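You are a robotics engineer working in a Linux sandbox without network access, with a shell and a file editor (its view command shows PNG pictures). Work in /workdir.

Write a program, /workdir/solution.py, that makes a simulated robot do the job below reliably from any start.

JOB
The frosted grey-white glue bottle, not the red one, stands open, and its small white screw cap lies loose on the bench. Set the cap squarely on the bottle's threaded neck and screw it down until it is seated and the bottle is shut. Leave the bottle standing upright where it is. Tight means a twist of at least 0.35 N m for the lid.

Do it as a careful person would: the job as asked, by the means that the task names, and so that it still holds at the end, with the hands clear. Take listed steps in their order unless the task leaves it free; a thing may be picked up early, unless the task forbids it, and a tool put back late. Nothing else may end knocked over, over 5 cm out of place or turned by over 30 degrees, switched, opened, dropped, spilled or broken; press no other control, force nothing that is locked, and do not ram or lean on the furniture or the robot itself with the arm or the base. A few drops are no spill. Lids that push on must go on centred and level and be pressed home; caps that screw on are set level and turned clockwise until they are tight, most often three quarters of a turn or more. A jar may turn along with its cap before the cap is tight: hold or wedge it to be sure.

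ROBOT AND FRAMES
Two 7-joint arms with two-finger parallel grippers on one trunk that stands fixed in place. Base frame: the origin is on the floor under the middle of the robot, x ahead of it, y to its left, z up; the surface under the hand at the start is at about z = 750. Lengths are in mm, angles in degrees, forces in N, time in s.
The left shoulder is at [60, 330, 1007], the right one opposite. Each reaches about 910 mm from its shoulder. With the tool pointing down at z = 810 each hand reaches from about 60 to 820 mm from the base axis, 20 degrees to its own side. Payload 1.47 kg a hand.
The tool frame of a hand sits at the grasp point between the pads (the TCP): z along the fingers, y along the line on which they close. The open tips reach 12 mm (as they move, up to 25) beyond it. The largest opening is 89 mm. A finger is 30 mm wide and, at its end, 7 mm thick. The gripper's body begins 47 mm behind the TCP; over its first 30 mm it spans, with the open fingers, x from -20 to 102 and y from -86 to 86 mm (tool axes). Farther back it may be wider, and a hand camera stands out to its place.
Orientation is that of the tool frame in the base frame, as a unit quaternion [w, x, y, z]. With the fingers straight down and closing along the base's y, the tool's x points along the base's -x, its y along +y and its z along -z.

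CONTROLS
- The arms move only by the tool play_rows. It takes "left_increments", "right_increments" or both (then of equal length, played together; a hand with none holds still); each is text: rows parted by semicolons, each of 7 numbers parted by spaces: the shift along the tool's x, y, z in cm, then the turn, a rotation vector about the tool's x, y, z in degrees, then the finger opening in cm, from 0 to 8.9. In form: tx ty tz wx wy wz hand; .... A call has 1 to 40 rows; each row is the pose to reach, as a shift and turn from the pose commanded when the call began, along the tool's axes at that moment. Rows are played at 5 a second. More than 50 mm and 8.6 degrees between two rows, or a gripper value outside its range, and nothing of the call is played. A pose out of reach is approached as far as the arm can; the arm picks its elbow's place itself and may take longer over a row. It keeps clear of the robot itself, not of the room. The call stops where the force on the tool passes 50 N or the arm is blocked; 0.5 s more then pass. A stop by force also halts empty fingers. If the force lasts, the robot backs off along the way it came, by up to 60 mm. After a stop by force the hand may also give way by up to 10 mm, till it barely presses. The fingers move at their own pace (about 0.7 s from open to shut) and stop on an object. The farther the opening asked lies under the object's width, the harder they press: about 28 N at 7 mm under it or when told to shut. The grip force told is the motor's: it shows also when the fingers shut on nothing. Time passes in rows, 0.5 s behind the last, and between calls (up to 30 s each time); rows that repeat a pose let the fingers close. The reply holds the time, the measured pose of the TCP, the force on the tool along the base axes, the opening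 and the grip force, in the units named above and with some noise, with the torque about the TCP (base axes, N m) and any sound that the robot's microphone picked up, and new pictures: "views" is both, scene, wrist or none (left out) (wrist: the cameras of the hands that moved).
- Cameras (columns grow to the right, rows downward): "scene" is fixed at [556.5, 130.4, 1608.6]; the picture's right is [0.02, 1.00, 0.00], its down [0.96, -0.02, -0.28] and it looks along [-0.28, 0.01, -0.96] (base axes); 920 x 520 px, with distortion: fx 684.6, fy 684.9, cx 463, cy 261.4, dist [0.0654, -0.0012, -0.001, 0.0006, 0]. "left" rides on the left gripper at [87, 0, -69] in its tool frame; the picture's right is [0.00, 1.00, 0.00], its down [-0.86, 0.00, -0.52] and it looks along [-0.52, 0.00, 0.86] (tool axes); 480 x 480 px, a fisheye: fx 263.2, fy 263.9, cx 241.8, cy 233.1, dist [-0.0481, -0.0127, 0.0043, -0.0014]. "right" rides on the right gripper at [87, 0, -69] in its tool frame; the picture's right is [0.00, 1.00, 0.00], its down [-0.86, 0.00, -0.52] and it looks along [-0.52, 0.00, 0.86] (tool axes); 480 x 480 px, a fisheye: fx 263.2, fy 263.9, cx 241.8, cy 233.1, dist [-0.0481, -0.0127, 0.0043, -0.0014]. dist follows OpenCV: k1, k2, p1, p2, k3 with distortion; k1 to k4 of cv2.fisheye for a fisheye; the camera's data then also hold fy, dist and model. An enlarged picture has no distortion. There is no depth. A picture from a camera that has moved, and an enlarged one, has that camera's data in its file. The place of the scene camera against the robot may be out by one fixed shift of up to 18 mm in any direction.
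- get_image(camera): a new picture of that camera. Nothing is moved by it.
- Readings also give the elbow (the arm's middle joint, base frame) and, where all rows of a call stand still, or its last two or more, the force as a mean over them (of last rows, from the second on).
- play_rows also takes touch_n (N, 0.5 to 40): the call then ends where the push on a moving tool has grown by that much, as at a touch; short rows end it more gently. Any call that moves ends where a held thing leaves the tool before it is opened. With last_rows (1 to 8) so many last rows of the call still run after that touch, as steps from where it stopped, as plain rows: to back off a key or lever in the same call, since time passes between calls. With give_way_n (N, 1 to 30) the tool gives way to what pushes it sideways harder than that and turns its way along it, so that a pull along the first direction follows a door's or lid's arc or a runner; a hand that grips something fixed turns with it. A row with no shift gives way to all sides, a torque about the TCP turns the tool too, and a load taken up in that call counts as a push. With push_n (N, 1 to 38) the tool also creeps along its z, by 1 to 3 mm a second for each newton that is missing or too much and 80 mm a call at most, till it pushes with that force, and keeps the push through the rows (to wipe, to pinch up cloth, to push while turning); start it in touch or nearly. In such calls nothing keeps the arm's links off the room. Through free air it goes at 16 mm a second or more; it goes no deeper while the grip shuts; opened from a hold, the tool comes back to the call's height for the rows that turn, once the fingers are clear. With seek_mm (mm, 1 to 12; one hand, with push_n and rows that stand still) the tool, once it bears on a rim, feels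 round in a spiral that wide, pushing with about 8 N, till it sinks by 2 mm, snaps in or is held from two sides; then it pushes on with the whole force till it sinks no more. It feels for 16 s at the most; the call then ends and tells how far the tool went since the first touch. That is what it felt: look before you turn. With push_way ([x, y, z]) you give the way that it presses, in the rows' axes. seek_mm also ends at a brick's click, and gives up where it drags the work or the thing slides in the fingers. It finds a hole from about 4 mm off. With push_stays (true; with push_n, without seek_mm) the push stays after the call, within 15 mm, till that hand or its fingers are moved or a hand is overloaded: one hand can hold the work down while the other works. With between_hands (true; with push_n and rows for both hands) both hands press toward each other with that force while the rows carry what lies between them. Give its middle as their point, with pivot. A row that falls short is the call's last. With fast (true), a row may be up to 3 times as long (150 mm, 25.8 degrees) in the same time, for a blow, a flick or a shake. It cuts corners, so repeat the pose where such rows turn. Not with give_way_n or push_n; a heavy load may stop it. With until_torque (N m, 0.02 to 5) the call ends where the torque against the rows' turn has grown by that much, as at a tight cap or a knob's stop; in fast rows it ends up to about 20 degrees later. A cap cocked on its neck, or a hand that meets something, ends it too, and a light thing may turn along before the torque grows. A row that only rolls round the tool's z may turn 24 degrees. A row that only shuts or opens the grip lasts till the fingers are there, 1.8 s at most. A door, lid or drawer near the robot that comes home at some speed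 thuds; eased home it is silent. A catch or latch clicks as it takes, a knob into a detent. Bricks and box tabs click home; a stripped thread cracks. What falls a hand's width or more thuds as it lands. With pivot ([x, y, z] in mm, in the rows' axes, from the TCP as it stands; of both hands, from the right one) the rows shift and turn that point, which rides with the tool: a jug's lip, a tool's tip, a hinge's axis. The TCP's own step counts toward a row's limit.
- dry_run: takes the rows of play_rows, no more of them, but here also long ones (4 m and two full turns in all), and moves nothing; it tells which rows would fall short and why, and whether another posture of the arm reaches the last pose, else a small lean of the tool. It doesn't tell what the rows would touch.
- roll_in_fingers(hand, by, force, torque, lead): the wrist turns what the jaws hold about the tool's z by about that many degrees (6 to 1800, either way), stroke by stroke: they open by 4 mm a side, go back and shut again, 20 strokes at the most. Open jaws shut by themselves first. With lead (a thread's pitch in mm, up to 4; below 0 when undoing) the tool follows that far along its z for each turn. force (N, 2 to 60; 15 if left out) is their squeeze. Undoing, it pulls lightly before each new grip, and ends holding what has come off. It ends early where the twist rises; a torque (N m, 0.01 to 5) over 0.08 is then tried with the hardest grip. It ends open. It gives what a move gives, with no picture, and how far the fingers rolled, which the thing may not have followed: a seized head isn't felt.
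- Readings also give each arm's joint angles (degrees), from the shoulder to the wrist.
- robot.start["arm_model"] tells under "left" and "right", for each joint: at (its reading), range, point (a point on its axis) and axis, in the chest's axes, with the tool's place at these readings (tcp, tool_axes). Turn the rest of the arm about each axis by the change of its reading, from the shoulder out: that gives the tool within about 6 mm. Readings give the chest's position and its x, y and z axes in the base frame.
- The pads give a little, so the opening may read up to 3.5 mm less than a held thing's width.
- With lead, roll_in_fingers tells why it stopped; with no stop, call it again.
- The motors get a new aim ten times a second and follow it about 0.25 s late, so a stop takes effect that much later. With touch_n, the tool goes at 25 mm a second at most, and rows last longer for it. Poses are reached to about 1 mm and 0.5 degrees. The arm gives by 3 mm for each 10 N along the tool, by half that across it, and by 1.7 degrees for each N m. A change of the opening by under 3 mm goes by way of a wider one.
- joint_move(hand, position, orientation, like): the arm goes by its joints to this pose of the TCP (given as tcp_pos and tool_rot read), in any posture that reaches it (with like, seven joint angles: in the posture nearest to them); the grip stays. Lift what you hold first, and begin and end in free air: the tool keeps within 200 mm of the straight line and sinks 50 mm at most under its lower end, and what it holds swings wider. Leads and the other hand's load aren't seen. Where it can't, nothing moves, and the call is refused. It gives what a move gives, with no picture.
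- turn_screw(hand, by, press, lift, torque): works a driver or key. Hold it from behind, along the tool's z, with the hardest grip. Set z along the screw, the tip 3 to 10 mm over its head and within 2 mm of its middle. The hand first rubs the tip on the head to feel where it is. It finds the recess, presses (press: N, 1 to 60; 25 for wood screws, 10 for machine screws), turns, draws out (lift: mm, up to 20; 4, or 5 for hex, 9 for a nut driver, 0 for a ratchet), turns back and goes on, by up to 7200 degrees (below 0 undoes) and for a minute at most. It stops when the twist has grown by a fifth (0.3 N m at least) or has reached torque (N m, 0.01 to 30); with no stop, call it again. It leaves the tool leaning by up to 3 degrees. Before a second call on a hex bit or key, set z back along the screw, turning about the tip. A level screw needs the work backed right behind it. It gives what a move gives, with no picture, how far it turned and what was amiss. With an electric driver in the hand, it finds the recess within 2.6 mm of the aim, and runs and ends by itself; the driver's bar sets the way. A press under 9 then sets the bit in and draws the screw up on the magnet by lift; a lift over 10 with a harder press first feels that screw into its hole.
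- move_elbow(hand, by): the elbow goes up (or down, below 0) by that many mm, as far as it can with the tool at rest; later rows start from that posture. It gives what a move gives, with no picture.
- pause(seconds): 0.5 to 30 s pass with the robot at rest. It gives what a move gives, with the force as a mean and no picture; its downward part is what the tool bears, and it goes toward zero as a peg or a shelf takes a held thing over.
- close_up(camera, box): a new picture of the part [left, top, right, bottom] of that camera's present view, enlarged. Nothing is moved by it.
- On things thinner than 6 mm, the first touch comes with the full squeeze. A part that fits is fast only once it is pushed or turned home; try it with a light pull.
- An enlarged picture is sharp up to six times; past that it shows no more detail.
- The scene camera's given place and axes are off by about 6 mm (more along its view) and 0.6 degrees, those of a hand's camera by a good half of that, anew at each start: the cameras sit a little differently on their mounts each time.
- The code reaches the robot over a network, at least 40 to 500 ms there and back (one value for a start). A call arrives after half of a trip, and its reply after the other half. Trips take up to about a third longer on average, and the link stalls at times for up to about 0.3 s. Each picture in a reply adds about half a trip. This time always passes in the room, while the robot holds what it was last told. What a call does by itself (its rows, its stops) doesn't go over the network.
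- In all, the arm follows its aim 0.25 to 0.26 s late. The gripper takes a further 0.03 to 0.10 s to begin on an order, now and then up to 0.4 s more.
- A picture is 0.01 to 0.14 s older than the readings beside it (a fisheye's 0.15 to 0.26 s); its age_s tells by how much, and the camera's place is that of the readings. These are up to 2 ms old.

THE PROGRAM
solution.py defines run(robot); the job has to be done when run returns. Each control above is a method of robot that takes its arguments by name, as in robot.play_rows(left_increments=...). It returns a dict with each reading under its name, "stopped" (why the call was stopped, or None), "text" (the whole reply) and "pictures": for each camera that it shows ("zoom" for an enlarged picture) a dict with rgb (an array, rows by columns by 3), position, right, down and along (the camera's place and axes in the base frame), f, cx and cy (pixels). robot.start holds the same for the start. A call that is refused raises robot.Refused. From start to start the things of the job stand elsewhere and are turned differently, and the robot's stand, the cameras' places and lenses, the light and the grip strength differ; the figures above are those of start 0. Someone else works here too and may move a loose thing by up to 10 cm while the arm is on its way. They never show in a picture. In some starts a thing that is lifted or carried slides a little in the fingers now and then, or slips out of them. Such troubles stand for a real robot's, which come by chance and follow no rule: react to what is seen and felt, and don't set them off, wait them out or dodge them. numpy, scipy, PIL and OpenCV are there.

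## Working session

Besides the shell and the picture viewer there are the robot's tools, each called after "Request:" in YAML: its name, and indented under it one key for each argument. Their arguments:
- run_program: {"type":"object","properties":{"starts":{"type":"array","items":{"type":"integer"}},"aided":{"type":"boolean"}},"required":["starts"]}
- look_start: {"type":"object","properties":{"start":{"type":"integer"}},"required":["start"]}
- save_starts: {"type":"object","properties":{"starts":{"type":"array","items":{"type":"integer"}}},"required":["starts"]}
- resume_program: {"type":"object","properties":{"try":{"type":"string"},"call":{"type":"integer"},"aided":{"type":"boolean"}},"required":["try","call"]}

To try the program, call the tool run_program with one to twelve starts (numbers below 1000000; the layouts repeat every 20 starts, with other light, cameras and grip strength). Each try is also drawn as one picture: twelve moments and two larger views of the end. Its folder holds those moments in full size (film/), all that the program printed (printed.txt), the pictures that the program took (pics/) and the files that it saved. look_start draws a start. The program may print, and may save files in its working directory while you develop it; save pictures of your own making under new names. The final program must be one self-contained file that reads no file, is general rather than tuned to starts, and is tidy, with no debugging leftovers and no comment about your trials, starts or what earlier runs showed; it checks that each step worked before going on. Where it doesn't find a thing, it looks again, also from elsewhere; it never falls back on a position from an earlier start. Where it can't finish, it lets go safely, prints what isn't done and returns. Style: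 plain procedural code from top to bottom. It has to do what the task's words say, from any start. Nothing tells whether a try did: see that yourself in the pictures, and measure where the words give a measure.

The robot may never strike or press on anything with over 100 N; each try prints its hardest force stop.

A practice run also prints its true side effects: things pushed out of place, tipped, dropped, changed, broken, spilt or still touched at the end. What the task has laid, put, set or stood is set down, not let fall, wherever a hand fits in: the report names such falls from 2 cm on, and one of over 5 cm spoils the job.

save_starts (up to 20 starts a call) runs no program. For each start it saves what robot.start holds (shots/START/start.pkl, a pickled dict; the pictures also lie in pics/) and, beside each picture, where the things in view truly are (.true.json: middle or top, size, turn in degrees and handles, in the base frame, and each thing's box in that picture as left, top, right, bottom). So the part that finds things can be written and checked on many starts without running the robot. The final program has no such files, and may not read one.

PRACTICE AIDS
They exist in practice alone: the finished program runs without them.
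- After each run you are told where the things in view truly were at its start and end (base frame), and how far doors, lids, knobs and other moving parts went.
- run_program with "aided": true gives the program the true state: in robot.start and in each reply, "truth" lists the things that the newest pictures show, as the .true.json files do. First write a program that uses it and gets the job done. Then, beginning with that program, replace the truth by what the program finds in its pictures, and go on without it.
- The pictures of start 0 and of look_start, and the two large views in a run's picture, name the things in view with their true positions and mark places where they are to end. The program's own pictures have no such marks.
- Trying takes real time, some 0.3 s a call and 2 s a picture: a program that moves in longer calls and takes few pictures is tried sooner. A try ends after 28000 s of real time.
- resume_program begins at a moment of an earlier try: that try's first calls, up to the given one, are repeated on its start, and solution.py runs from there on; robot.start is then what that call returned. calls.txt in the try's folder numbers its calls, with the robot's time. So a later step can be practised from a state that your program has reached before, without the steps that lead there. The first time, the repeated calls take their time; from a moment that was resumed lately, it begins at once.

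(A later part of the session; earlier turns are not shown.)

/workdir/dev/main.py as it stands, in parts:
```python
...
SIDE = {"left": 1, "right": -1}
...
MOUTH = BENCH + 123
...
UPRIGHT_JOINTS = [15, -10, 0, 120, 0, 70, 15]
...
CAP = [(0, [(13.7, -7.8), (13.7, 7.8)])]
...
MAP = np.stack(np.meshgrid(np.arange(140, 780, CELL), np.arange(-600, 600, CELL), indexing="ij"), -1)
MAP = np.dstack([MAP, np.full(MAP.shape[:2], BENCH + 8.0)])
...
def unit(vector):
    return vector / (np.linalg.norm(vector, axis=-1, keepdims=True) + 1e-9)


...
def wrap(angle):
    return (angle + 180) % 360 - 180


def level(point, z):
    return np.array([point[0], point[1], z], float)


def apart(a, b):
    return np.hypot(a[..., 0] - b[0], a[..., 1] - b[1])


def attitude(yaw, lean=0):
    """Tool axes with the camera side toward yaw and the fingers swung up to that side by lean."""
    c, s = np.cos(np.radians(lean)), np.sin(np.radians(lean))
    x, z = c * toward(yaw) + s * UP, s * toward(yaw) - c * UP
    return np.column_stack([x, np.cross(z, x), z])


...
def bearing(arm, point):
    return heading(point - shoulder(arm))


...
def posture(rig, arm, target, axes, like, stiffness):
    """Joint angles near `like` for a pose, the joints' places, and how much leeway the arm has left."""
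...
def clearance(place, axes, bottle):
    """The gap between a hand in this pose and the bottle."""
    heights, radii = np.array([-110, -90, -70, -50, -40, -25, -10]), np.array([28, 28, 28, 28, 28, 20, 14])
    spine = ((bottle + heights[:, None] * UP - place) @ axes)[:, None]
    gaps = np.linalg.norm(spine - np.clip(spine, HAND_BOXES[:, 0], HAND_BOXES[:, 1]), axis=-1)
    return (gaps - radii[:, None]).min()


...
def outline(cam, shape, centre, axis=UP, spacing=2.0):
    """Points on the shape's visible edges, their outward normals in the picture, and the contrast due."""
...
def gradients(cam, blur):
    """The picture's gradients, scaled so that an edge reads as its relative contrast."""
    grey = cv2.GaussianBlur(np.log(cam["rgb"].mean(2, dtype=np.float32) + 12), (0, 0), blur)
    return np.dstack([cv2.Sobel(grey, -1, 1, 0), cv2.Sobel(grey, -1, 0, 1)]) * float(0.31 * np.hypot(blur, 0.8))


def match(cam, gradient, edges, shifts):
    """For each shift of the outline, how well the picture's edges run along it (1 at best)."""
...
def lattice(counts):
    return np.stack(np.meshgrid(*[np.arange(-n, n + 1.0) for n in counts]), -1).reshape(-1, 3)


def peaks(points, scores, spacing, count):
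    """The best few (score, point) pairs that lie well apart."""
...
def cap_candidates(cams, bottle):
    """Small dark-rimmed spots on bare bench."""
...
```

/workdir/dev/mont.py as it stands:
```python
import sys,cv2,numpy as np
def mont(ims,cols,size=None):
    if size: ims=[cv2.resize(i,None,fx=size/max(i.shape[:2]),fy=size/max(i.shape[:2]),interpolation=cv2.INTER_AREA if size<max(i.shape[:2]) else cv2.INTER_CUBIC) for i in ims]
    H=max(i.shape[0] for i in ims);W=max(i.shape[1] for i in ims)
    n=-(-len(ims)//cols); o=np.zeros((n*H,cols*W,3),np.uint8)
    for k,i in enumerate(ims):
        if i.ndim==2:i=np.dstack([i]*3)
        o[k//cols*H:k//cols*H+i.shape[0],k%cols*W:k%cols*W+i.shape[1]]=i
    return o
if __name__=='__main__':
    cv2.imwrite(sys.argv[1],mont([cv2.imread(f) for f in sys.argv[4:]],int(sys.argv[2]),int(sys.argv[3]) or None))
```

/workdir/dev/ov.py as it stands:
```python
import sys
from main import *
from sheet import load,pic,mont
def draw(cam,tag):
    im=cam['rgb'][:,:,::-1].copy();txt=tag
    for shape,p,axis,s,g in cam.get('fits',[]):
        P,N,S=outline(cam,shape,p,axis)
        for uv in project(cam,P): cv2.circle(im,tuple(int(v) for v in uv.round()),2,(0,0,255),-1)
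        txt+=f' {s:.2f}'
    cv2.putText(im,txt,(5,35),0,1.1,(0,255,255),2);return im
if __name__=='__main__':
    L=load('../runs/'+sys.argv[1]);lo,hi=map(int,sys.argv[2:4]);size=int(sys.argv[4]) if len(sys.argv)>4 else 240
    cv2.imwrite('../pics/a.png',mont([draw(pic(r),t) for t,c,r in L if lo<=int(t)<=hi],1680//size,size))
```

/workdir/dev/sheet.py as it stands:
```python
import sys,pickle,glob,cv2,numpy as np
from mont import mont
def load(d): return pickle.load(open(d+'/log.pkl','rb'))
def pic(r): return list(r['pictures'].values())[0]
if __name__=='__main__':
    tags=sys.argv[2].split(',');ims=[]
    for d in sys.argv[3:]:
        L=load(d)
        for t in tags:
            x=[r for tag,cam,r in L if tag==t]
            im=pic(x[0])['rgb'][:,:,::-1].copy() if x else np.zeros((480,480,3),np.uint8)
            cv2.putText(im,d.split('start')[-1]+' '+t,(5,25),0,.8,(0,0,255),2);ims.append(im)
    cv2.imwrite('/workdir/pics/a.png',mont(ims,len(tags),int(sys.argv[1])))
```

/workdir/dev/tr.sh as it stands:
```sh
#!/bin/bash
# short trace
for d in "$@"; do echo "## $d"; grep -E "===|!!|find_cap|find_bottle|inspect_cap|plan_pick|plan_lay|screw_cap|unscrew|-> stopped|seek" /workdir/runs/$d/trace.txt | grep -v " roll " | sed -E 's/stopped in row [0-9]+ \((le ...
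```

Request:
run_program:
  starts: [6008,6009,7010,100019,101006,102010,103017,104004]
  aided: true

```text
start 6008: the program ran to its end; ended at 694 s after 262 calls; force stops 0; side effects: none; picture: runs/015_start6008/film.png
truly, at the start (base frame, mm): glue bottle middle [475.0, 172.0, 811.0], turned -53.0 degrees; lid middle [470.0, -70.0, 758.0], turned 90.0 degrees; lid middle [700.0, 150.0, 878.0], turned 46.0 degrees; glue-stained reject hull middle [743.0, -34.0, 767.0], turned 152.0 degrees; glue remover bottle middle [700.0, 150.0, 816.0], turned 46.0 degrees; bag of spare wheels middle [642.0, 282.0, 754.0]; tank hull middle [760.0, 5.0, 759.0], turned 151.0 degrees; frosted plastic cup middle [659.0, 383.0, 793.0], turned 90.0 degrees; domed cream lid middle [716.0, 291.0, 779.0], turned 90.0 degrees; hand cream pot middle [716.0, 291.0, 759.0], turned 90.0 degrees
truly, at the end (base frame, mm): glue bottle middle [475.0, 172.0, 811.0], turned -53.0 degrees; lid middle [526.0, 175.0, 758.0], turned 98.0 degrees; lid middle [700.0, 150.0, 878.0], turned 46.0 degrees; bag of spare wheels middle [642.0, 282.0, 754.0]; glue remover bottle middle [700.0, 150.0, 816.0], turned 46.0 degrees; frosted plastic cup middle [659.0, 383.0, 793.0], turned 90.0 degrees; domed cream lid middle [716.0, 291.0, 779.0], turned 90.0 degrees; hand cream pot middle [716.0, 291.0, 759.0], turned 90.0 degrees; hair tie middle [717.0, 294.0, 752.0]; rolled tape stub middle [765.0, 296.0, 754.0], turned 93.0 degrees; mud flap middle [738.0, 379.0, 754.0], turned -171.0 degrees; mud flap middle [737.0, 380.0, 752.0], turned 122.0 degrees; mud flap middle [747.0, 372.0, 754.0], turned 10.0 degrees; mud flap middle [746.0, 371.0, 752.0], turned -138.0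 degrees; mud flap middle [740.0, 397.0, 752.0], turned 16.0 degrees; mud flap middle [747.0, 388.0, 754.0], turned 121.0 degrees
truly, parts that move: dial turns from 0 (shut) to 355 (open) degrees: 0 at the start, 0 to 0 on the way, 0 at the end
scenario 6
Starting over: the cap is no longer where it was
Starting over: the cap is no longer where it was
Starting over: the cap is no longer where it was
Starting over: the cap is no longer where it was
Starting over: the cap is no longer where it was
Starting over: the cap is no longer where it was
Starting over: the cap is no longer where it was
Starting over: the hand cannot get at the cap
Starting over: the cap is no longer where it was
Starting over: the cap is no longer where it was
Starting over: the cap is no longer where it was
Starting over: the cap is no longer where it was
Not done: the cap is not on the bottle
seek 0 []

start 6009: the program ran to its end; ended at 347 s after 140 calls; force stops 0; side effects: none; picture: runs/015_start6009/film.png
truly, at the start (base frame, mm): glue bottle middle [333.0, -123.0, 811.0], turned -159.0 degrees; lid middle [470.0, -70.0, 758.0], turned 90.0 degrees; lid middle [700.0, 150.0, 878.0], turned 46.0 degrees; glue remover bottle middle [700.0, 150.0, 816.0], turned 46.0 degrees; drying fan vanes middle [483.0, -693.0, 1015.0], turned to 0.0 degrees (shut 0.0, open 180.0)
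truly, at the end (base frame, mm): glue bottle middle [334.0, -123.0, 811.0], turned -159.0 degrees; lid middle [334.0, -123.0, 869.0], turned -80.0 degrees; lid middle [700.0, 150.0, 878.0], turned 46.0 degrees; glue remover bottle middle [700.0, 150.0, 816.0], turned 46.0 degrees; glue-stained reject hull middle [743.0, -34.0, 767.0], turned 152.0 degrees; tank hull middle [760.0, 5.0, 759.0], turned 151.0 degrees; bag of spare wheels middle [642.0, 282.0, 754.0]
truly, parts that move: drying fan vanes turns from 0 (shut) to 180 (open) degrees: 0 at the start, 0 to 0 on the way, 0 at the end; dial turns from 0 (shut) to 355 (open) degrees: 0 at the start, 0 to 0 on the way, 0 at the end
scenario 6
seek 0 ['0.52']

start 7010: the program ran to its end; ended at 334 s after 144 calls; force stops 0; side effects: none; picture: runs/015_start7010/film.png
truly, at the start (base frame, mm): glue bottle middle [545.0, 138.0, 811.0], turned -112.0 degrees; lid middle [520.0, -70.0, 758.0], turned 90.0 degrees
truly, at the end (base frame, mm): glue bottle middle [546.0, 138.0, 811.0], turned -112.0 degrees; lid middle [546.0, 138.0, 869.0], turned 172.0 degrees; lid middle [750.0, 150.0, 878.0], turned 46.0 degrees; glue remover bottle middle [750.0, 150.0, 816.0], turned 46.0 degrees; bag of spare wheels middle [692.0, 282.0, 754.0]; domed cream lid middle [766.0, 291.0, 779.0], turned 90.0 degrees; hand cream pot middle [766.0, 291.0, 759.0], turned 90.0 degrees; glue-stained reject hull middle [793.0, -34.0, 767.0], turned 152.0 degrees; hair tie middle [767.0, 294.0, 752.0]; frosted plastic cup middle [709.0, 383.0, 793.0], turned 90.0 degrees; tank hull middle [810.0, 4.0, 759.0], turned 151.0 degrees; taped toothpick middle [851.0, 188.0, 752.0], turned -173.0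 degrees; wheel dish middle [843.0, 279.0, 757.0], turned 90.0 degrees; glue needle middle [920.0, 194.0, 788.0], turned 91.0 degrees; taped flap dish middle [798.0, 393.0, 756.0], turned 90.0 degrees; taped glue well middle [923.0, 200.0, 769.0], turned 90.0 degrees
truly, parts that move: dial turns from 0 (shut) to 355 (open) degrees: 0 at the start, 0 to 0 on the way, 0 at the end; drying fan speed dial turns from 0 (shut) to 120 (open) degrees: 0 at the start, 0 to 0 on the way, 0 at the end
scenario 7
seek 0 ['0.58']

start 100019: the program ran to its end; ended at 242 s after 111 calls; force stops 0; side effects: glue bottle was pushed out of place; picture: runs/015_start100019/film.png
truly, at the start (base frame, mm): glue bottle middle [263.0, 72.0, 811.0], turned 170.0 degrees; lid middle [420.0, -70.0, 758.0], turned 90.0 degrees; lid middle [650.0, 150.0, 878.0], turned 46.0 degrees; glue-stained reject hull middle [693.0, -34.0, 767.0], turned 152.0 degrees; bag of spare wheels middle [592.0, 282.0, 754.0]; frosted plastic cup middle [609.0, 383.0, 793.0], turned 90.0 degrees; glue remover bottle middle [650.0, 150.0, 816.0], turned 46.0 degrees; tank hull middle [710.0, 4.0, 759.0], turned 151.0 degrees; domed cream lid middle [666.0, 291.0, 779.0], turned 90.0 degrees; hand cream pot middle [666.0, 291.0, 759.0], turned 90.0 degrees; hair tie middle [667.0, 294.0, 752.0]; masking tape middle [545.0, 520.0, 762.0], turned 90.0 degrees
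truly, at the end (base frame, mm): glue bottle middle [268.0, -201.0, 811.0], turned 168.0 degrees; lid middle [268.0, -201.0, 869.0], turned -159.0 degrees; lid middle [650.0, 150.0, 878.0], turned 46.0 degrees; glue-stained reject hull middle [693.0, -34.0, 767.0], turned 152.0 degrees; glue remover bottle middle [650.0, 150.0, 816.0], turned 46.0 degrees; tank hull middle [710.0, 4.0, 759.0], turned 151.0 degrees
truly, parts that move: dial turns from 0 (shut) to 355 (open) degrees: 0 at the start, 0 to 0 on the way, 0 at the end; drying fan vanes turns from 0 (shut) to 180 (open) degrees: 0 at the start, 0 to 0 on the way, 0 at the end; drying fan speed dial turns from 0 (shut) to 120 (open) degrees: 0 at the start, 0 to 0 on the way, 0 at the end
scenario 100
seek 0 ['0.52']

start 101006: the program ran to its end; ended at 226 s after 104 calls; force stops 0; side effects: none; picture: runs/015_start101006/film.png
truly, at the start (base frame, mm): glue bottle middle [471.0, -176.0, 811.0], turned -106.0 degrees; dial middle [610.0, -510.0, 798.0], turned to 0.0 degrees (shut 0.0, open 355.0); curing timer middle [610.0, -510.0, 767.0], turned 100.0 degrees; lid middle [470.0, -70.0, 758.0], turned 90.0 degrees; drying fan vanes middle [483.0, -693.0, 1015.0], turned to 0.0 degrees (shut 0.0, open 180.0); lid middle [700.0, 150.0, 878.0], turned 46.0 degrees; drying fan middle [446.0, -712.0, 949.0], turned 117.0 degrees; glue remover bottle middle [700.0, 150.0, 816.0], turned 46.0 degrees; drying fan speed dial middle [508.0, -680.0, 797.0], turned to 0.0 degrees (shut 0.0, open 120.0)
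truly, at the end (base frame, mm): glue bottle middle [559.0, -261.0, 811.0], turned -106.0 degrees; lid middle [559.0, -261.0, 869.0], turned -117.0 degrees; dial middle [610.0, -510.0, 798.0], turned to 0.0 degrees (shut 0.0, open 355.0); glue-stained reject hull middle [743.0, -34.0, 767.0], turned 152.0 degrees; curing timer middle [610.0, -510.0, 767.0], turned 100.0 degrees; lid middle [700.0, 150.0, 878.0], turned 46.0 degrees; tank hull middle [760.0, 5.0, 759.0], turned 151.0 degrees; glue remover bottle middle [700.0, 150.0, 816.0], turned 46.0 degrees; tank hull middle [909.0, -146.0, 759.0], turned 170.0 degrees
truly, parts that move: dial turns from 0 (shut) to 355 (open) degrees: 0 at the start, 0 to 0 on the way, 0 at the end; drying fan vanes turns from 0 (shut) to 180 (open) degrees: 0 at the start, 0 to 0 on the way, 0 at the end; drying fan speed dial turns from 0 (shut) to 120 (open) degrees: 0 at the start, 0 to 0 on the way, 0 at the end
scenario 101
seek 0 ['0.52']

start 102010: the program ran to its end; ended at 279 s after 106 calls; force stops 0; side effects: none; picture: runs/015_start102010/film.png
truly, at the start (base frame, mm): glue bottle middle [545.0, 138.0, 811.0], turned -111.0 degrees; lid middle [520.0, -70.0, 758.0], turned 90.0 degrees; lid middle [750.0, 150.0, 878.0], turned 46.0 degrees; bag of spare wheels middle [692.0, 282.0, 754.0]; frosted plastic cup middle [709.0, 383.0, 793.0], turned 90.0 degrees; glue remover bottle middle [750.0, 150.0, 816.0], turned 46.0 degrees; domed cream lid middle [766.0, 291.0, 779.0], turned 90.0 degrees; hand cream pot middle [766.0, 291.0, 759.0], turned 90.0 degrees; masking tape middle [645.0, 520.0, 762.0], turned 90.0 degrees; hair tie middle [767.0, 294.0, 752.0]
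truly, at the end (base frame, mm): glue bottle middle [600.0, 98.0, 811.0], turned -112.0 degrees; lid middle [600.0, 98.0, 869.0], turned 145.0 degrees; lid middle [750.0, 150.0, 878.0], turned 46.0 degrees; glue remover bottle middle [750.0, 150.0, 816.0], turned 46.0 degrees; bag of spare wheels middle [692.0, 282.0, 754.0]; glue-stained reject hull middle [793.0, -34.0, 767.0], turned 152.0 degrees; tank hull middle [810.0, 5.0, 759.0], turned 151.0 degrees; domed cream lid middle [766.0, 291.0, 779.0], turned 90.0 degrees; hand cream pot middle [766.0, 291.0, 759.0], turned 90.0 degrees; hair tie middle [767.0, 294.0, 752.0]; taped toothpick middle [851.0, 189.0, 752.0], turned -173.0 degrees; frosted plastic cup middle [709.0, 383.0, 793.0], turned 90.0 degrees; wheel dish middle [843.0, 280.0, 757.0], turned 90.0 degrees; taped glue well middle [923.0, 200.0, 769.0], turned 90.0 degrees; taped flap dish middle [797.0, 394.0, 756.0], turned 90.0 degrees; black dipping cap middle [976.0, 177.0, 754.0], turned 90.0 degrees
scenario 102
seek 0 ['0.53']

start 103017: the program crashed; ended at 45 s after 18 calls; force stops 0; side effects: none; picture: runs/015_start103017/film.png
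truly, at the start (base frame, mm): glue bottle middle [472.0, 330.0, 811.0], turned 20.0 degrees; lid middle [520.0, -20.0, 758.0], turned 90.0 degrees; masking tape middle [645.0, 570.0, 762.0], turned 90.0 degrees; frosted plastic cup middle [709.0, 433.0, 793.0], turned 90.0 degrees; lid middle [750.0, 200.0, 878.0], turned 46.0 degrees; bag of spare wheels middle [692.0, 332.0, 754.0]; glue remover bottle middle [750.0, 200.0, 816.0], turned 46.0 degrees; reject bin middle [695.0, 720.0, 813.0], turned 90.0 degrees; domed cream lid middle [766.0, 341.0, 779.0], turned 90.0 degrees; hand cream pot middle [766.0, 341.0, 759.0], turned 90.0 degrees; glue-stained reject hull middle [793.0, 16.0, 767.0], turned 152.0 degrees; hair tie middle [767.0, 344.0, 752.0]; taped flap dish middle [798.0, 443.0, 756.0], turned 90.0 degrees
truly, at the end (base frame, mm): glue bottle middle [473.0, 328.0, 811.0], turned 16.0 degrees; bag of spare wheels middle [692.0, 332.0, 754.0]; frosted plastic cup middle [709.0, 433.0, 793.0], turned 90.0 degrees; lid middle [750.0, 200.0, 878.0], turned 46.0 degrees; glue remover bottle middle [750.0, 200.0, 816.0], turned 46.0 degrees; domed cream lid middle [766.0, 341.0, 779.0], turned 90.0 degrees; hand cream pot middle [766.0, 341.0, 759.0], turned 90.0 degrees; masking tape middle [645.0, 570.0, 762.0], turned 90.0 degrees; hair tie middle [767.0, 344.0, 752.0]; drying fan vanes middle [533.0, -643.0, 1015.0], turned to 0.0 degrees (shut 0.0, open 180.0); taped flap dish middle [798.0, 443.0, 756.0], turned 90.0 degrees; lid middle [520.0, -20.0, 758.0], turned 90.0 degrees; wheel dish middle [843.0, 329.0, 757.0], turned 90.0 degrees; drying fan middle [496.0, -662.0, 949.0], turned 117.0 degrees; taped toothpick middle [851.0, 238.0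, 752.0], turned -173.0 degrees
truly, parts that move: dial turns from 0 (shut) to 355 (open) degrees: 0 at the start, 0 to 0 on the way, 0 at the end; drying fan vanes turns from 0 (shut) to 180 (open) degrees: 0 at the start, 0 to 0 on the way, 0 at the end
scenario 103
seek 0 []
Traceback (most recent call last):
  File "solution.py", line 781, in run
    try: globals().get('_test',_run)(p)
         ~~~~~~~~~~~~~~~~~~~~~~~~~~~^^^
  File "solution.py", line 845, in _test
    if _SC>=100: _place_bottle(p,[(270,-200),(560,-260),(600,100),(450,420),(270,330),(395,-20),(330,-280),(620,-100),(560,400),(300,400)][_SC-100])
                 ~~~~~~~~~~~~~^^^^^^^^^^^^^^^^^^^^^^^^^^^^^^^^^^^^^^^^^^^^^^^^^^^^^^^^^^^^^^^^^^^^^^^^^^^^^^^^^^^^^^^^^^^^^^^^^^^^^^^^^^^^^^^^^^^^^^
  File "solution.py", line 827, in _place_bottle
    move(rig,arm,bottle+45*UP,yaw);to=level(xy,MOUTH);move(rig,arm,to+45*UP,yaw,pace=15)
    ~~~~^^^^^^^^^^^^^^^^^^^^^^^^^^
  File "solution.py", line 336, in move
    require(not stopped, stopped)
    ~~~~~~~^^^^^^^^^^^^^^^^^^^^^^
  File "solution.py", line 48, in require
    raise RuntimeError(complaint)
RuntimeError: stopped in row 5 (left hand): the held thing left the tool; the commanded pose is now the measured one

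start 104004: the program ran to its end; ended at 229 s after 103 calls; force stops 0; side effects: none; picture: runs/015_start104004/film.png
truly, at the start (base frame, mm): glue bottle middle [314.0, 194.0, 811.0], turned -112.0 degrees; lid middle [420.0, -70.0, 758.0], turned 90.0 degrees; lid middle [650.0, 150.0, 878.0], turned 46.0 degrees; glue remover bottle middle [650.0, 150.0, 816.0], turned 46.0 degrees; frosted plastic cup middle [609.0, 383.0, 793.0], turned 90.0 degrees; glue-stained reject hull middle [693.0, -34.0, 767.0], turned 152.0 degrees; masking tape middle [545.0, 520.0, 762.0], turned 90.0 degrees; tank hull middle [710.0, 4.0, 759.0], turned 151.0 degrees; bag of spare wheels middle [592.0, 282.0, 754.0]; domed cream lid middle [666.0, 291.0, 779.0], turned 90.0 degrees; reject bin middle [595.0, 670.0, 813.0], turned 90.0 degrees; hand cream pot middle [666.0, 291.0, 759.0], turned 90.0 degrees; taped flap dish middle [698.0, 393.0, 756.0], turned 90.0 degrees; hair tie middle [667.0, 294.0, 752.0]
truly, at the end (base frame, mm): glue bottle middle [271.0, 331.0, 811.0], turned -112.0 degrees; lid middle [271.0, 331.0, 869.0], turned 178.0 degrees; lid middle [650.0, 150.0, 878.0], turned 46.0 degrees; bag of spare wheels middle [592.0, 282.0, 754.0]; glue remover bottle middle [650.0, 150.0, 816.0], turned 46.0 degrees; frosted plastic cup middle [609.0, 383.0, 793.0], turned 90.0 degrees; masking tape middle [545.0, 520.0, 762.0], turned 90.0 degrees; domed cream lid middle [666.0, 291.0, 779.0], turned 90.0 degrees; hand cream pot middle [666.0, 291.0, 759.0], turned 90.0 degrees; hair tie middle [667.0, 294.0, 752.0]; hatch cover middle [668.0, 381.0, 752.0], turned 90.0 degrees; rolled tape stub middle [715.0, 295.0, 754.0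], turned 93.0 degrees; mud flap middle [688.0, 379.0, 754.0], turned -171.0 degrees; mud flap middle [687.0, 380.0, 752.0], turned 122.0 degrees; mud flap middle [697.0, 371.0, 754.0], turned 10.0 degrees; mud flap middle [696.0, 371.0, 752.0], turned -138.0 degrees
truly, parts that move: dial turns from 0 (shut) to 355 (open) degrees: 0 at the start, 0 to 0 on the way, 0 at the end; drying fan vanes turns from 0 (shut) to 180 (open) degrees: 0 at the start, 0 to 0 on the way, 0 at the end
scenario 104
seek 0 ['0.51']
```

```bash
cd /workdir/dev; ./tr.sh 015_start6008 | head -16; ./tr.sh 015_start6008 | grep -B2 -A1 "cannot"; ./tr.sh 015_start6009 | tail -n +5; python3 - <<'E'
from ov import *
ims=[]
L=load('../runs/015_start6008')
print([t for t,c,r in L])
for t,c,r in L:
    if 34<=int(t)<=70 and 'fits' in pic(r): ims.append(draw(pic(r),t))
cv2.imwrite('../pics/a.png',mont(ims[:12],6,280))
E
```

```text
## 015_start6008
8 #5 find_bottle  -> [475.1, 175.8, 873.0] sc(0.74) true l[470, -70, 758]/0
8 #6 find_cap -> ([470.2, -74.5, 758.0],[0.0, 0.0, 1.0]) sc(0.79) true l[470, -70, 758]/0
34 #11 inspect_cap  left -> ([470.3, -69.5, 758.0],[-0.0, -0.0, -1.0]) sc(0.79,0.01,0.76,0.02) true l[470, -70, 758]/0
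=== opening [-0. -0. -1.]
58 #21 glide  left -> touch [523.2, 171.7, 791.3] F[0.1, 0.8, 0.5]
=== prelude over
78 #33 find_bottle  -> [475.0, 176.1, 873.0] sc(0.75) true l[526, 175, 758]/0
78 #43 find_cap -> ([510.5, 223.5, 764.0],[-1.0, -0.1, -0.0]) sclist true l[526, 175, 758]/0
124 #51 inspect_cap !! the cap is no longer where it was
133 #56 find_bottle  -> [475.3, 176.1, 873.0] sc(0.12,0.74) true l[526, 175, 758]/0
133 #62 find_cap -> ([510.1, 218.8, 764.0],[-1.0, -0.1, -0.0]) sc(0.27,0.00,0.09,0.11,0.05,0.25) true l[526, 175, 758]/0
175 #70 inspect_cap !! the cap is no longer where it was
183 #75 find_bottle  -> [475.3, 176.1, 873.0] sc(0.11,0.74) true l[526, 175, 758]/0
183 #79 find_cap -> ([510.5, 224.8, 764.0],[-1.0, -0.1, -0.0]) sc(0.27,0.00,0.04,0.26) true l[526, 175, 758]/0
223 #87 inspect_cap !! the cap is no longer where it was
444 #175 find_cap -> ([526.1, 179.9, 758.0],[0.0, 0.0, 1.0]) sc(0.27,0.00,0.87) true l[526, 175, 758]/0
488 #184 inspect_cap  left -> ([526.0, 175.6, 758.0],[-0.0, -0.0, -1.0]) sc(0.81,0.04,0.81,0.02) true l[526, 175, 758]/0
488 #184 plan_pick !! the hand cannot get at the cap
495 #189 find_bottle  -> [475.3, 176.1, 873.0] sc(0.75) true l[526, 175, 758]/0
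=== opening [-0. -0. -1.]
68 #25 glide  right -> touch [379.3, -99.2, 791.4] F[-0.1, -0.5, 1.2]
=== prelude over
88 #37 find_bottle  -> [338.9, -125.3, 873.0] sc(0.85) true l[379, -99, 758]/0
88 #38 find_cap -> ([384.3, -101.5, 758.0],[0.0, 0.0, 1.0]) sc(0.80) true l[379, -99, 758]/0
131 #47 inspect_cap  right -> ([380.0, -99.5, 758.0],[-0.0, -0.0, -1.0]) sc(0.84,0.02,0.75,-0.02) true l[379, -99, 758]/0
131 #47 plan_pick  right -> (35.77,-30,(6,0,22.50),-30) 
155 #56 plan_lay  right -> ([417.3, 57.4, 786.5],116.70,-30) 
166 #59 glide  right -> touch [417.3, 58.6, 780.2] F[-0.4, 0.9, 0.5]
178 #67 find_bottle  -> [338.9, -125.3, 873.0] sc(0.86) true l[420, 52, 758]/0
178 #70 find_cap -> ([417.4, 52.9, 758.0],[0.0, 0.0, 1.0]) sc(0.24,0.00,0.76) true l[420, 52, 758]/0
221 #79 inspect_cap  right -> ([420.6, 51.7, 758.0],[-0.0, -0.0, -1.0]) sc(0.78,0.02,0.76,0.02) true l[420, 52, 758]/0
221 #79 plan_pick  right -> (46.63,0,(0,0,18.50),None) 
284 #110 glide  right -> touch [333.8, -123.1, 890.3] F[0.3, -0.9, -0.1]
339 #135 screw_cap  right -> 0.52 
['3', '4', '5', '6', '9', '11', '15', '31', '32', '33', '34', '35', '36', '37', '38', '39', '40', '41', '42', '43', '46', '48', '51', '54', '55', '56', '57', '58', '59', '60', '61', '62', '65', '67', '70', '73', '74', '75', '76', '77', '78', '79', '82', '84', '87', '90', '91', '92', '93', '94', '95', '96', '97', '98', '101', '103', '106', '109', '110', '111', '112', '113', '114', '115', '116', '117', '118', '119', '122', '124', '127', '130', '131', '132', '133', '134', '135', '136', '137', '138', '141', '143', '146', '149', '150', '151', '152', '153', '154', '155', '156', '157', '158', '159', '162', '164', '167', '170', '171', '172', '173', '174', '175', '178', '180', '182', '184', '187', '188', '189', '190', '191', '192', '193', '196',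 '198', '201', '204', '205', '206', '207', '208', '209', '210', '213', '215', '218', '221', '222', '223', '224', '225', '226', '227', '228', '229', '230', '231', '234', '236', '239', '242', '243', '244', '245', '246', '247', '248', '249', '250', '251', '252', '253', '254', '257', '259', '262']
```

View /workdir/pics/a.png

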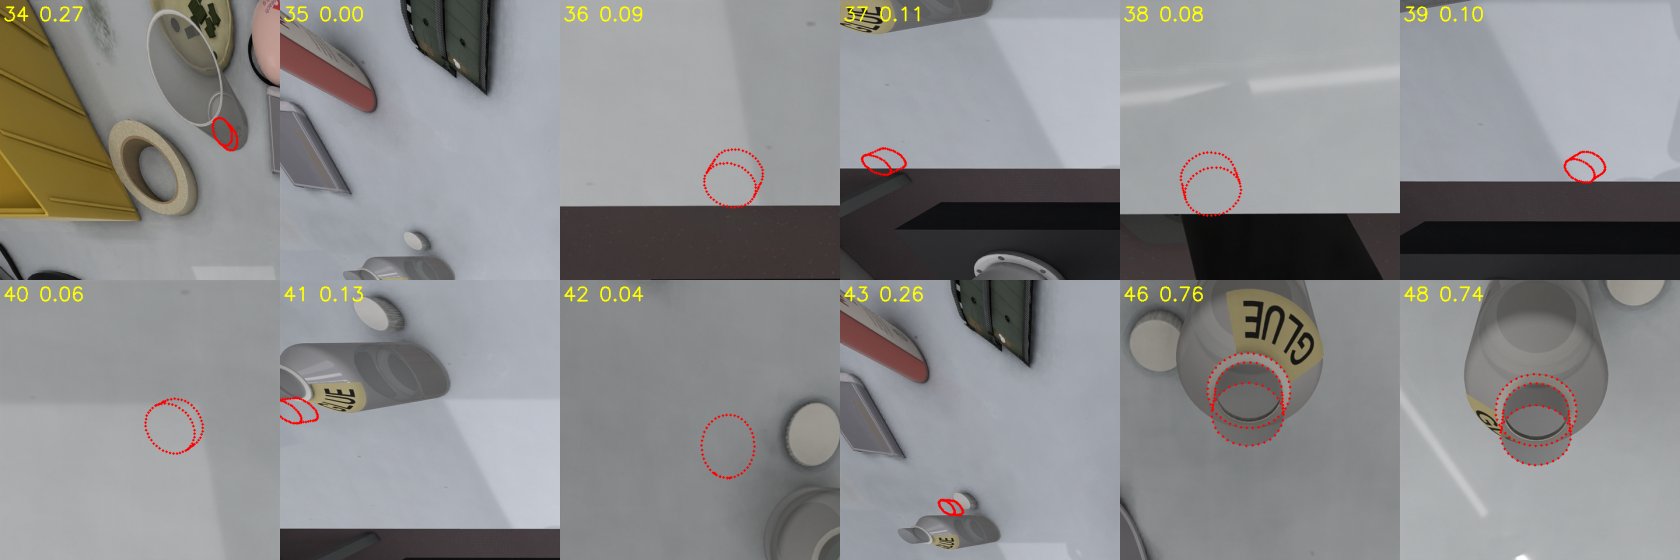

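```bash
cd /workdir/dev; cat > off6.py <<'E'
import glob,pickle,time
from main import *
from sheet import load,pic
def surveys():
    out=[]
    for d in sorted(glob.glob('../runs/01[2459]*')):
        L=load(d);seen=set()
        for (t,c,r),(t2,c2,r2) in zip(L,L[1:]):
            if 'zoom' in r['pictures'] or 'zoom' in r2['pictures'] or not r.get('truth'): continue
            tr=r['truth']+r2['truth']
            cap=[x for x in tr if x['name']=='lid' and x['centre'][2]<800];b=[x for x in tr if x['name']=='glue bottle']
            if not cap or not b: continue
            key=(tuple(cap[0]['centre']),round(pic(r)['position'][0],-1))
            if key in seen: continue
            seen.add(key);out.append((d[-11:],t,[pic(r),pic(r2)],np.array(cap[0]['centre'],float),cap[0]['tilt'],level(b[0]['centre'],MOUTH)))
    return out
def templ(cam,bottle):
    gradient,shifts=gradients(cam,0.8),lattice((11,11,0))*2
    tiles=[t for t in MAP[11::22,11::22].reshape(-1,3) if unit(t-cam['position'])@cam['along']>0.45 and apart(t,cam['position'])<330]
    scores=np.concatenate([match(cam,gradient,outline(cam,CAP,t,spacing=4),shifts) for t in tiles])
    return peaks(np.vstack([t+shifts for t in tiles]),scores,35,6)
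if __name__=='__main__':
    for d,t,cams,cap,tilt,b in surveys():
        def rank(c): return next((f'{i}:{s:.2f}' for i,(s,p) in enumerate(c) if apart(p,cap)<22),'-')+f' top{c[0][0]:.2f}' if c else '--'
        t0=time.time();T=sorted(templ(cams[0],b)+templ(cams[1],b),key=lambda e:-e[0])
        print(d,t,cap[:2],tilt,round(float(apart(cap,b))),'blob',rank(cap_candidates(cams,b)),'| templ',rank(T),round(time.time()-t0,1))
E
python3 off6.py
python3 - <<'E'
import pickle
from main import *
st=pickle.load(open('/workdir/shots/8/start.pkl','rb'))
class R: start=st
rig={'robot':R,'now':st}
cap=np.array([526,175.6,758.]);bottle=np.array([475,172,873.])
for arm in SIDE:
  for yaw in (-45,-30,-15,0,15,30,45):
    axes=attitude(yaw,-30);place=cap-axes@(6,0,22.5);turn=wrap(yaw-bearing(arm,cap))
    j,_,l=posture(rig,arm,place,axes,[*UPRIGHT_JOINTS[:6],SIDE[arm]*turn],[1,1,6,1,1,1,1])
    print(arm,yaw,round(l),round(clearance(place,axes,bottle),1),j.round())
print(st['arm_model']['left']['range'])
E
```

```text
/012_start0 3 [470. -20.] 0 177 blob 0:0.13 top0.13 | templ 1:0.63 top0.73 2.1
/012_start1 3 [420. -20.] 0 289 blob 0:0.11 top0.11 | templ 0:0.68 top0.68 1.8
012_start11 3 [420. -20.] 0 237 blob 0:0.14 top0.14 | templ 1:0.58 top0.63 1.9
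012_start15 3 [470. -70.] 0 167 blob 0:0.09 top0.09 | templ 0:0.65 top0.65 2.2
012_start16 3 [ 520. -120.] 0 333 blob 0:0.12 top0.12 | templ 1:0.67 top0.69 2.0
012_start18 3 [470. -20.] 0 222 blob 0:0.13 top0.13 | templ 1:0.67 top0.76 1.8
012_start19 3 [420. -70.] 0 212 blob 0:0.11 top0.11 | templ 0:0.67 top0.67 1.7
/012_start4 3 [420. -70.] 0 284 blob 0:0.13 top0.13 | templ 0:0.64 top0.64 2.3
4_start1002 3 [470. -70.] 0 261 blob 0:0.09 top0.09 | templ 0:0.66 top0.66 1.7
4_start1002 45 [517. -11.] 0 221 blob 0:0.11 top0.11 | templ 0:0.66 top0.66 2.1
4_start2005 3 [470. -70.] 0 192 blob 0:0.14 top0.14 | templ 0:0.67 top0.67 2.2
4_start2005 54 [422. 249.] 180 136 blob 0:0.21 top0.21 | templ 2:0.52 top0.62 2.4
4_start2005 87 [413. -79.] 90 192 blob 0:0.14 top0.14 | templ 3:0.41 top0.56 2.0
4_start2005 121 [416. -78.] 0 191 blob 0:0.13 top0.13 | templ 1:0.59 top0.60 2.2
4_start3000 3 [470. -20.] 0 177 blob 0:0.15 top0.15 | templ 0:0.70 top0.70 2.0
4_start3000 54 [445. 209.] 180 72 blob 0:0.19 top0.19 | templ 1:0.61 top0.68 1.9
4_start3000 85 [480. -33.] 90 189 blob 0:0.17 top0.17 | templ 1:0.42 top0.73 2.1
4_start3000 116 [479. -36.] 0 193 blob 0:0.18 top0.18 | templ 1:0.70 top0.71 2.0
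4_start4008 3 [470. -70.] 0 242 blob 0:0.16 top0.16 | templ 1:0.67 top0.74 2.3
4_start4008 33 [483. -58.] 90 230 blob 0:0.18 top0.18 | templ 1:0.48 top0.74 2.4
4_start4008 62 [465. -24.] 0 196 blob 0:0.15 top0.15 | templ 1:0.67 top0.74 2.4
4_start8011 3 [420. -20.] 0 237 blob 0:0.12 top0.12 | templ 0:0.63 top0.63 2.5
start100019 3 [420. -70.] 0 212 blob 0:0.13 top0.13 | templ 0:0.67 top0.67 2.1
start101006 3 [470. -70.] 0 106 blob 0:0.09 top0.09 | templ 1:0.68 top0.76 2.3
start102010 3 [520. -70.] 0 209 blob 0:0.13 top0.13 | templ 1:0.67 top0.69 2.3
start103017 3 [520. -20.] 0 353 blob 0:0.13 top0.13 | templ 0:0.67 top0.67 2.3
start104004 3 [420. -70.] 0 284 blob 0:0.16 top0.16 | templ 0:0.64 top0.64 2.5
5_start6008 3 [470. -70.] 0 242 blob 0:0.09 top0.09 | templ 1:0.67 top0.73 2.3
5_start6008 31 [526. 175.] 0 51 blob 2:0.05 top0.07 | templ 0:0.87 top0.87 1.9
5_start6009 3 [470. -70.] 0 147 blob 0:0.11 top0.11 | templ 1:0.62 top0.69 2.5
5_start6009 35 [379. -99.] 0 52 blob 1:0.08 top0.08 | templ 0:0.68 top0.68 2.4
5_start6009 65 [420.  52.] 0 195 blob 1:0.08 top0.08 | templ 0:0.64 top0.64 1.5
5_start7010 3 [520. -70.] 0 209 blob 0:0.19 top0.19 | templ 0:0.69 top0.69 1.5
5_start7010 34 [ 501. -300.] 0 440 blob 5:0.05 top0.07 | templ 0:0.83 top0.83 1.4
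5_start7010 70 [537. -53.] 0 191 blob 0:0.19 top0.19 | templ 1:0.68 top0.68 1.7
left -45 120 -13.5 [ 24.  41.  -0.  89. -11.  78. -17.]
left -30 120 -5.6 [21. 43. -0. 86. -5. 81. -7.]
left -15 120 0.3 [18. 43.  0. 86.  1. 81.  2.]
left 0 120 2.9 [15. 42.  0. 87.  7. 80. 12.]
left 15 120 2.1 [12. 40.  0. 92. 13. 76. 21.]
left 30 120 -2.1 [ 9. 37.  0. 97. 20. 71. 29.]
left 45 120 -9.3 [  8.  33.   0. 104.  26.  64.  37.]
right -45 119 -13.5 [37. 61.  2. 57. 31. 69. 70.]
right -30 73 -5.6 [37. 79.  4. 23. 24. 89. 65.]
right -15 -510 0.3 [37. 83.  8. 16. 15. 97. 55.]
right 0 -942 2.9 [ 39.  83.   9.  14.  10. 102.  43.]
right 15 -1276 2.1 [ 41.  84.   8.  13.   5. 106.  30.]
right 30 -1492 -2.1 [ 44.  84.   6.  12.   1. 109.  17.]
right 45 -1580 -9.3 [ 47.  83.   3.  12.  -2. 110.   3.]
[[-175.0, 175.0], [-116.0, 118.0], [-175.0, 175.0], [-3.0, 181.0], [-175.0, 175.0], [-95.0, 178.0], [-175.0, 175.0]]
```

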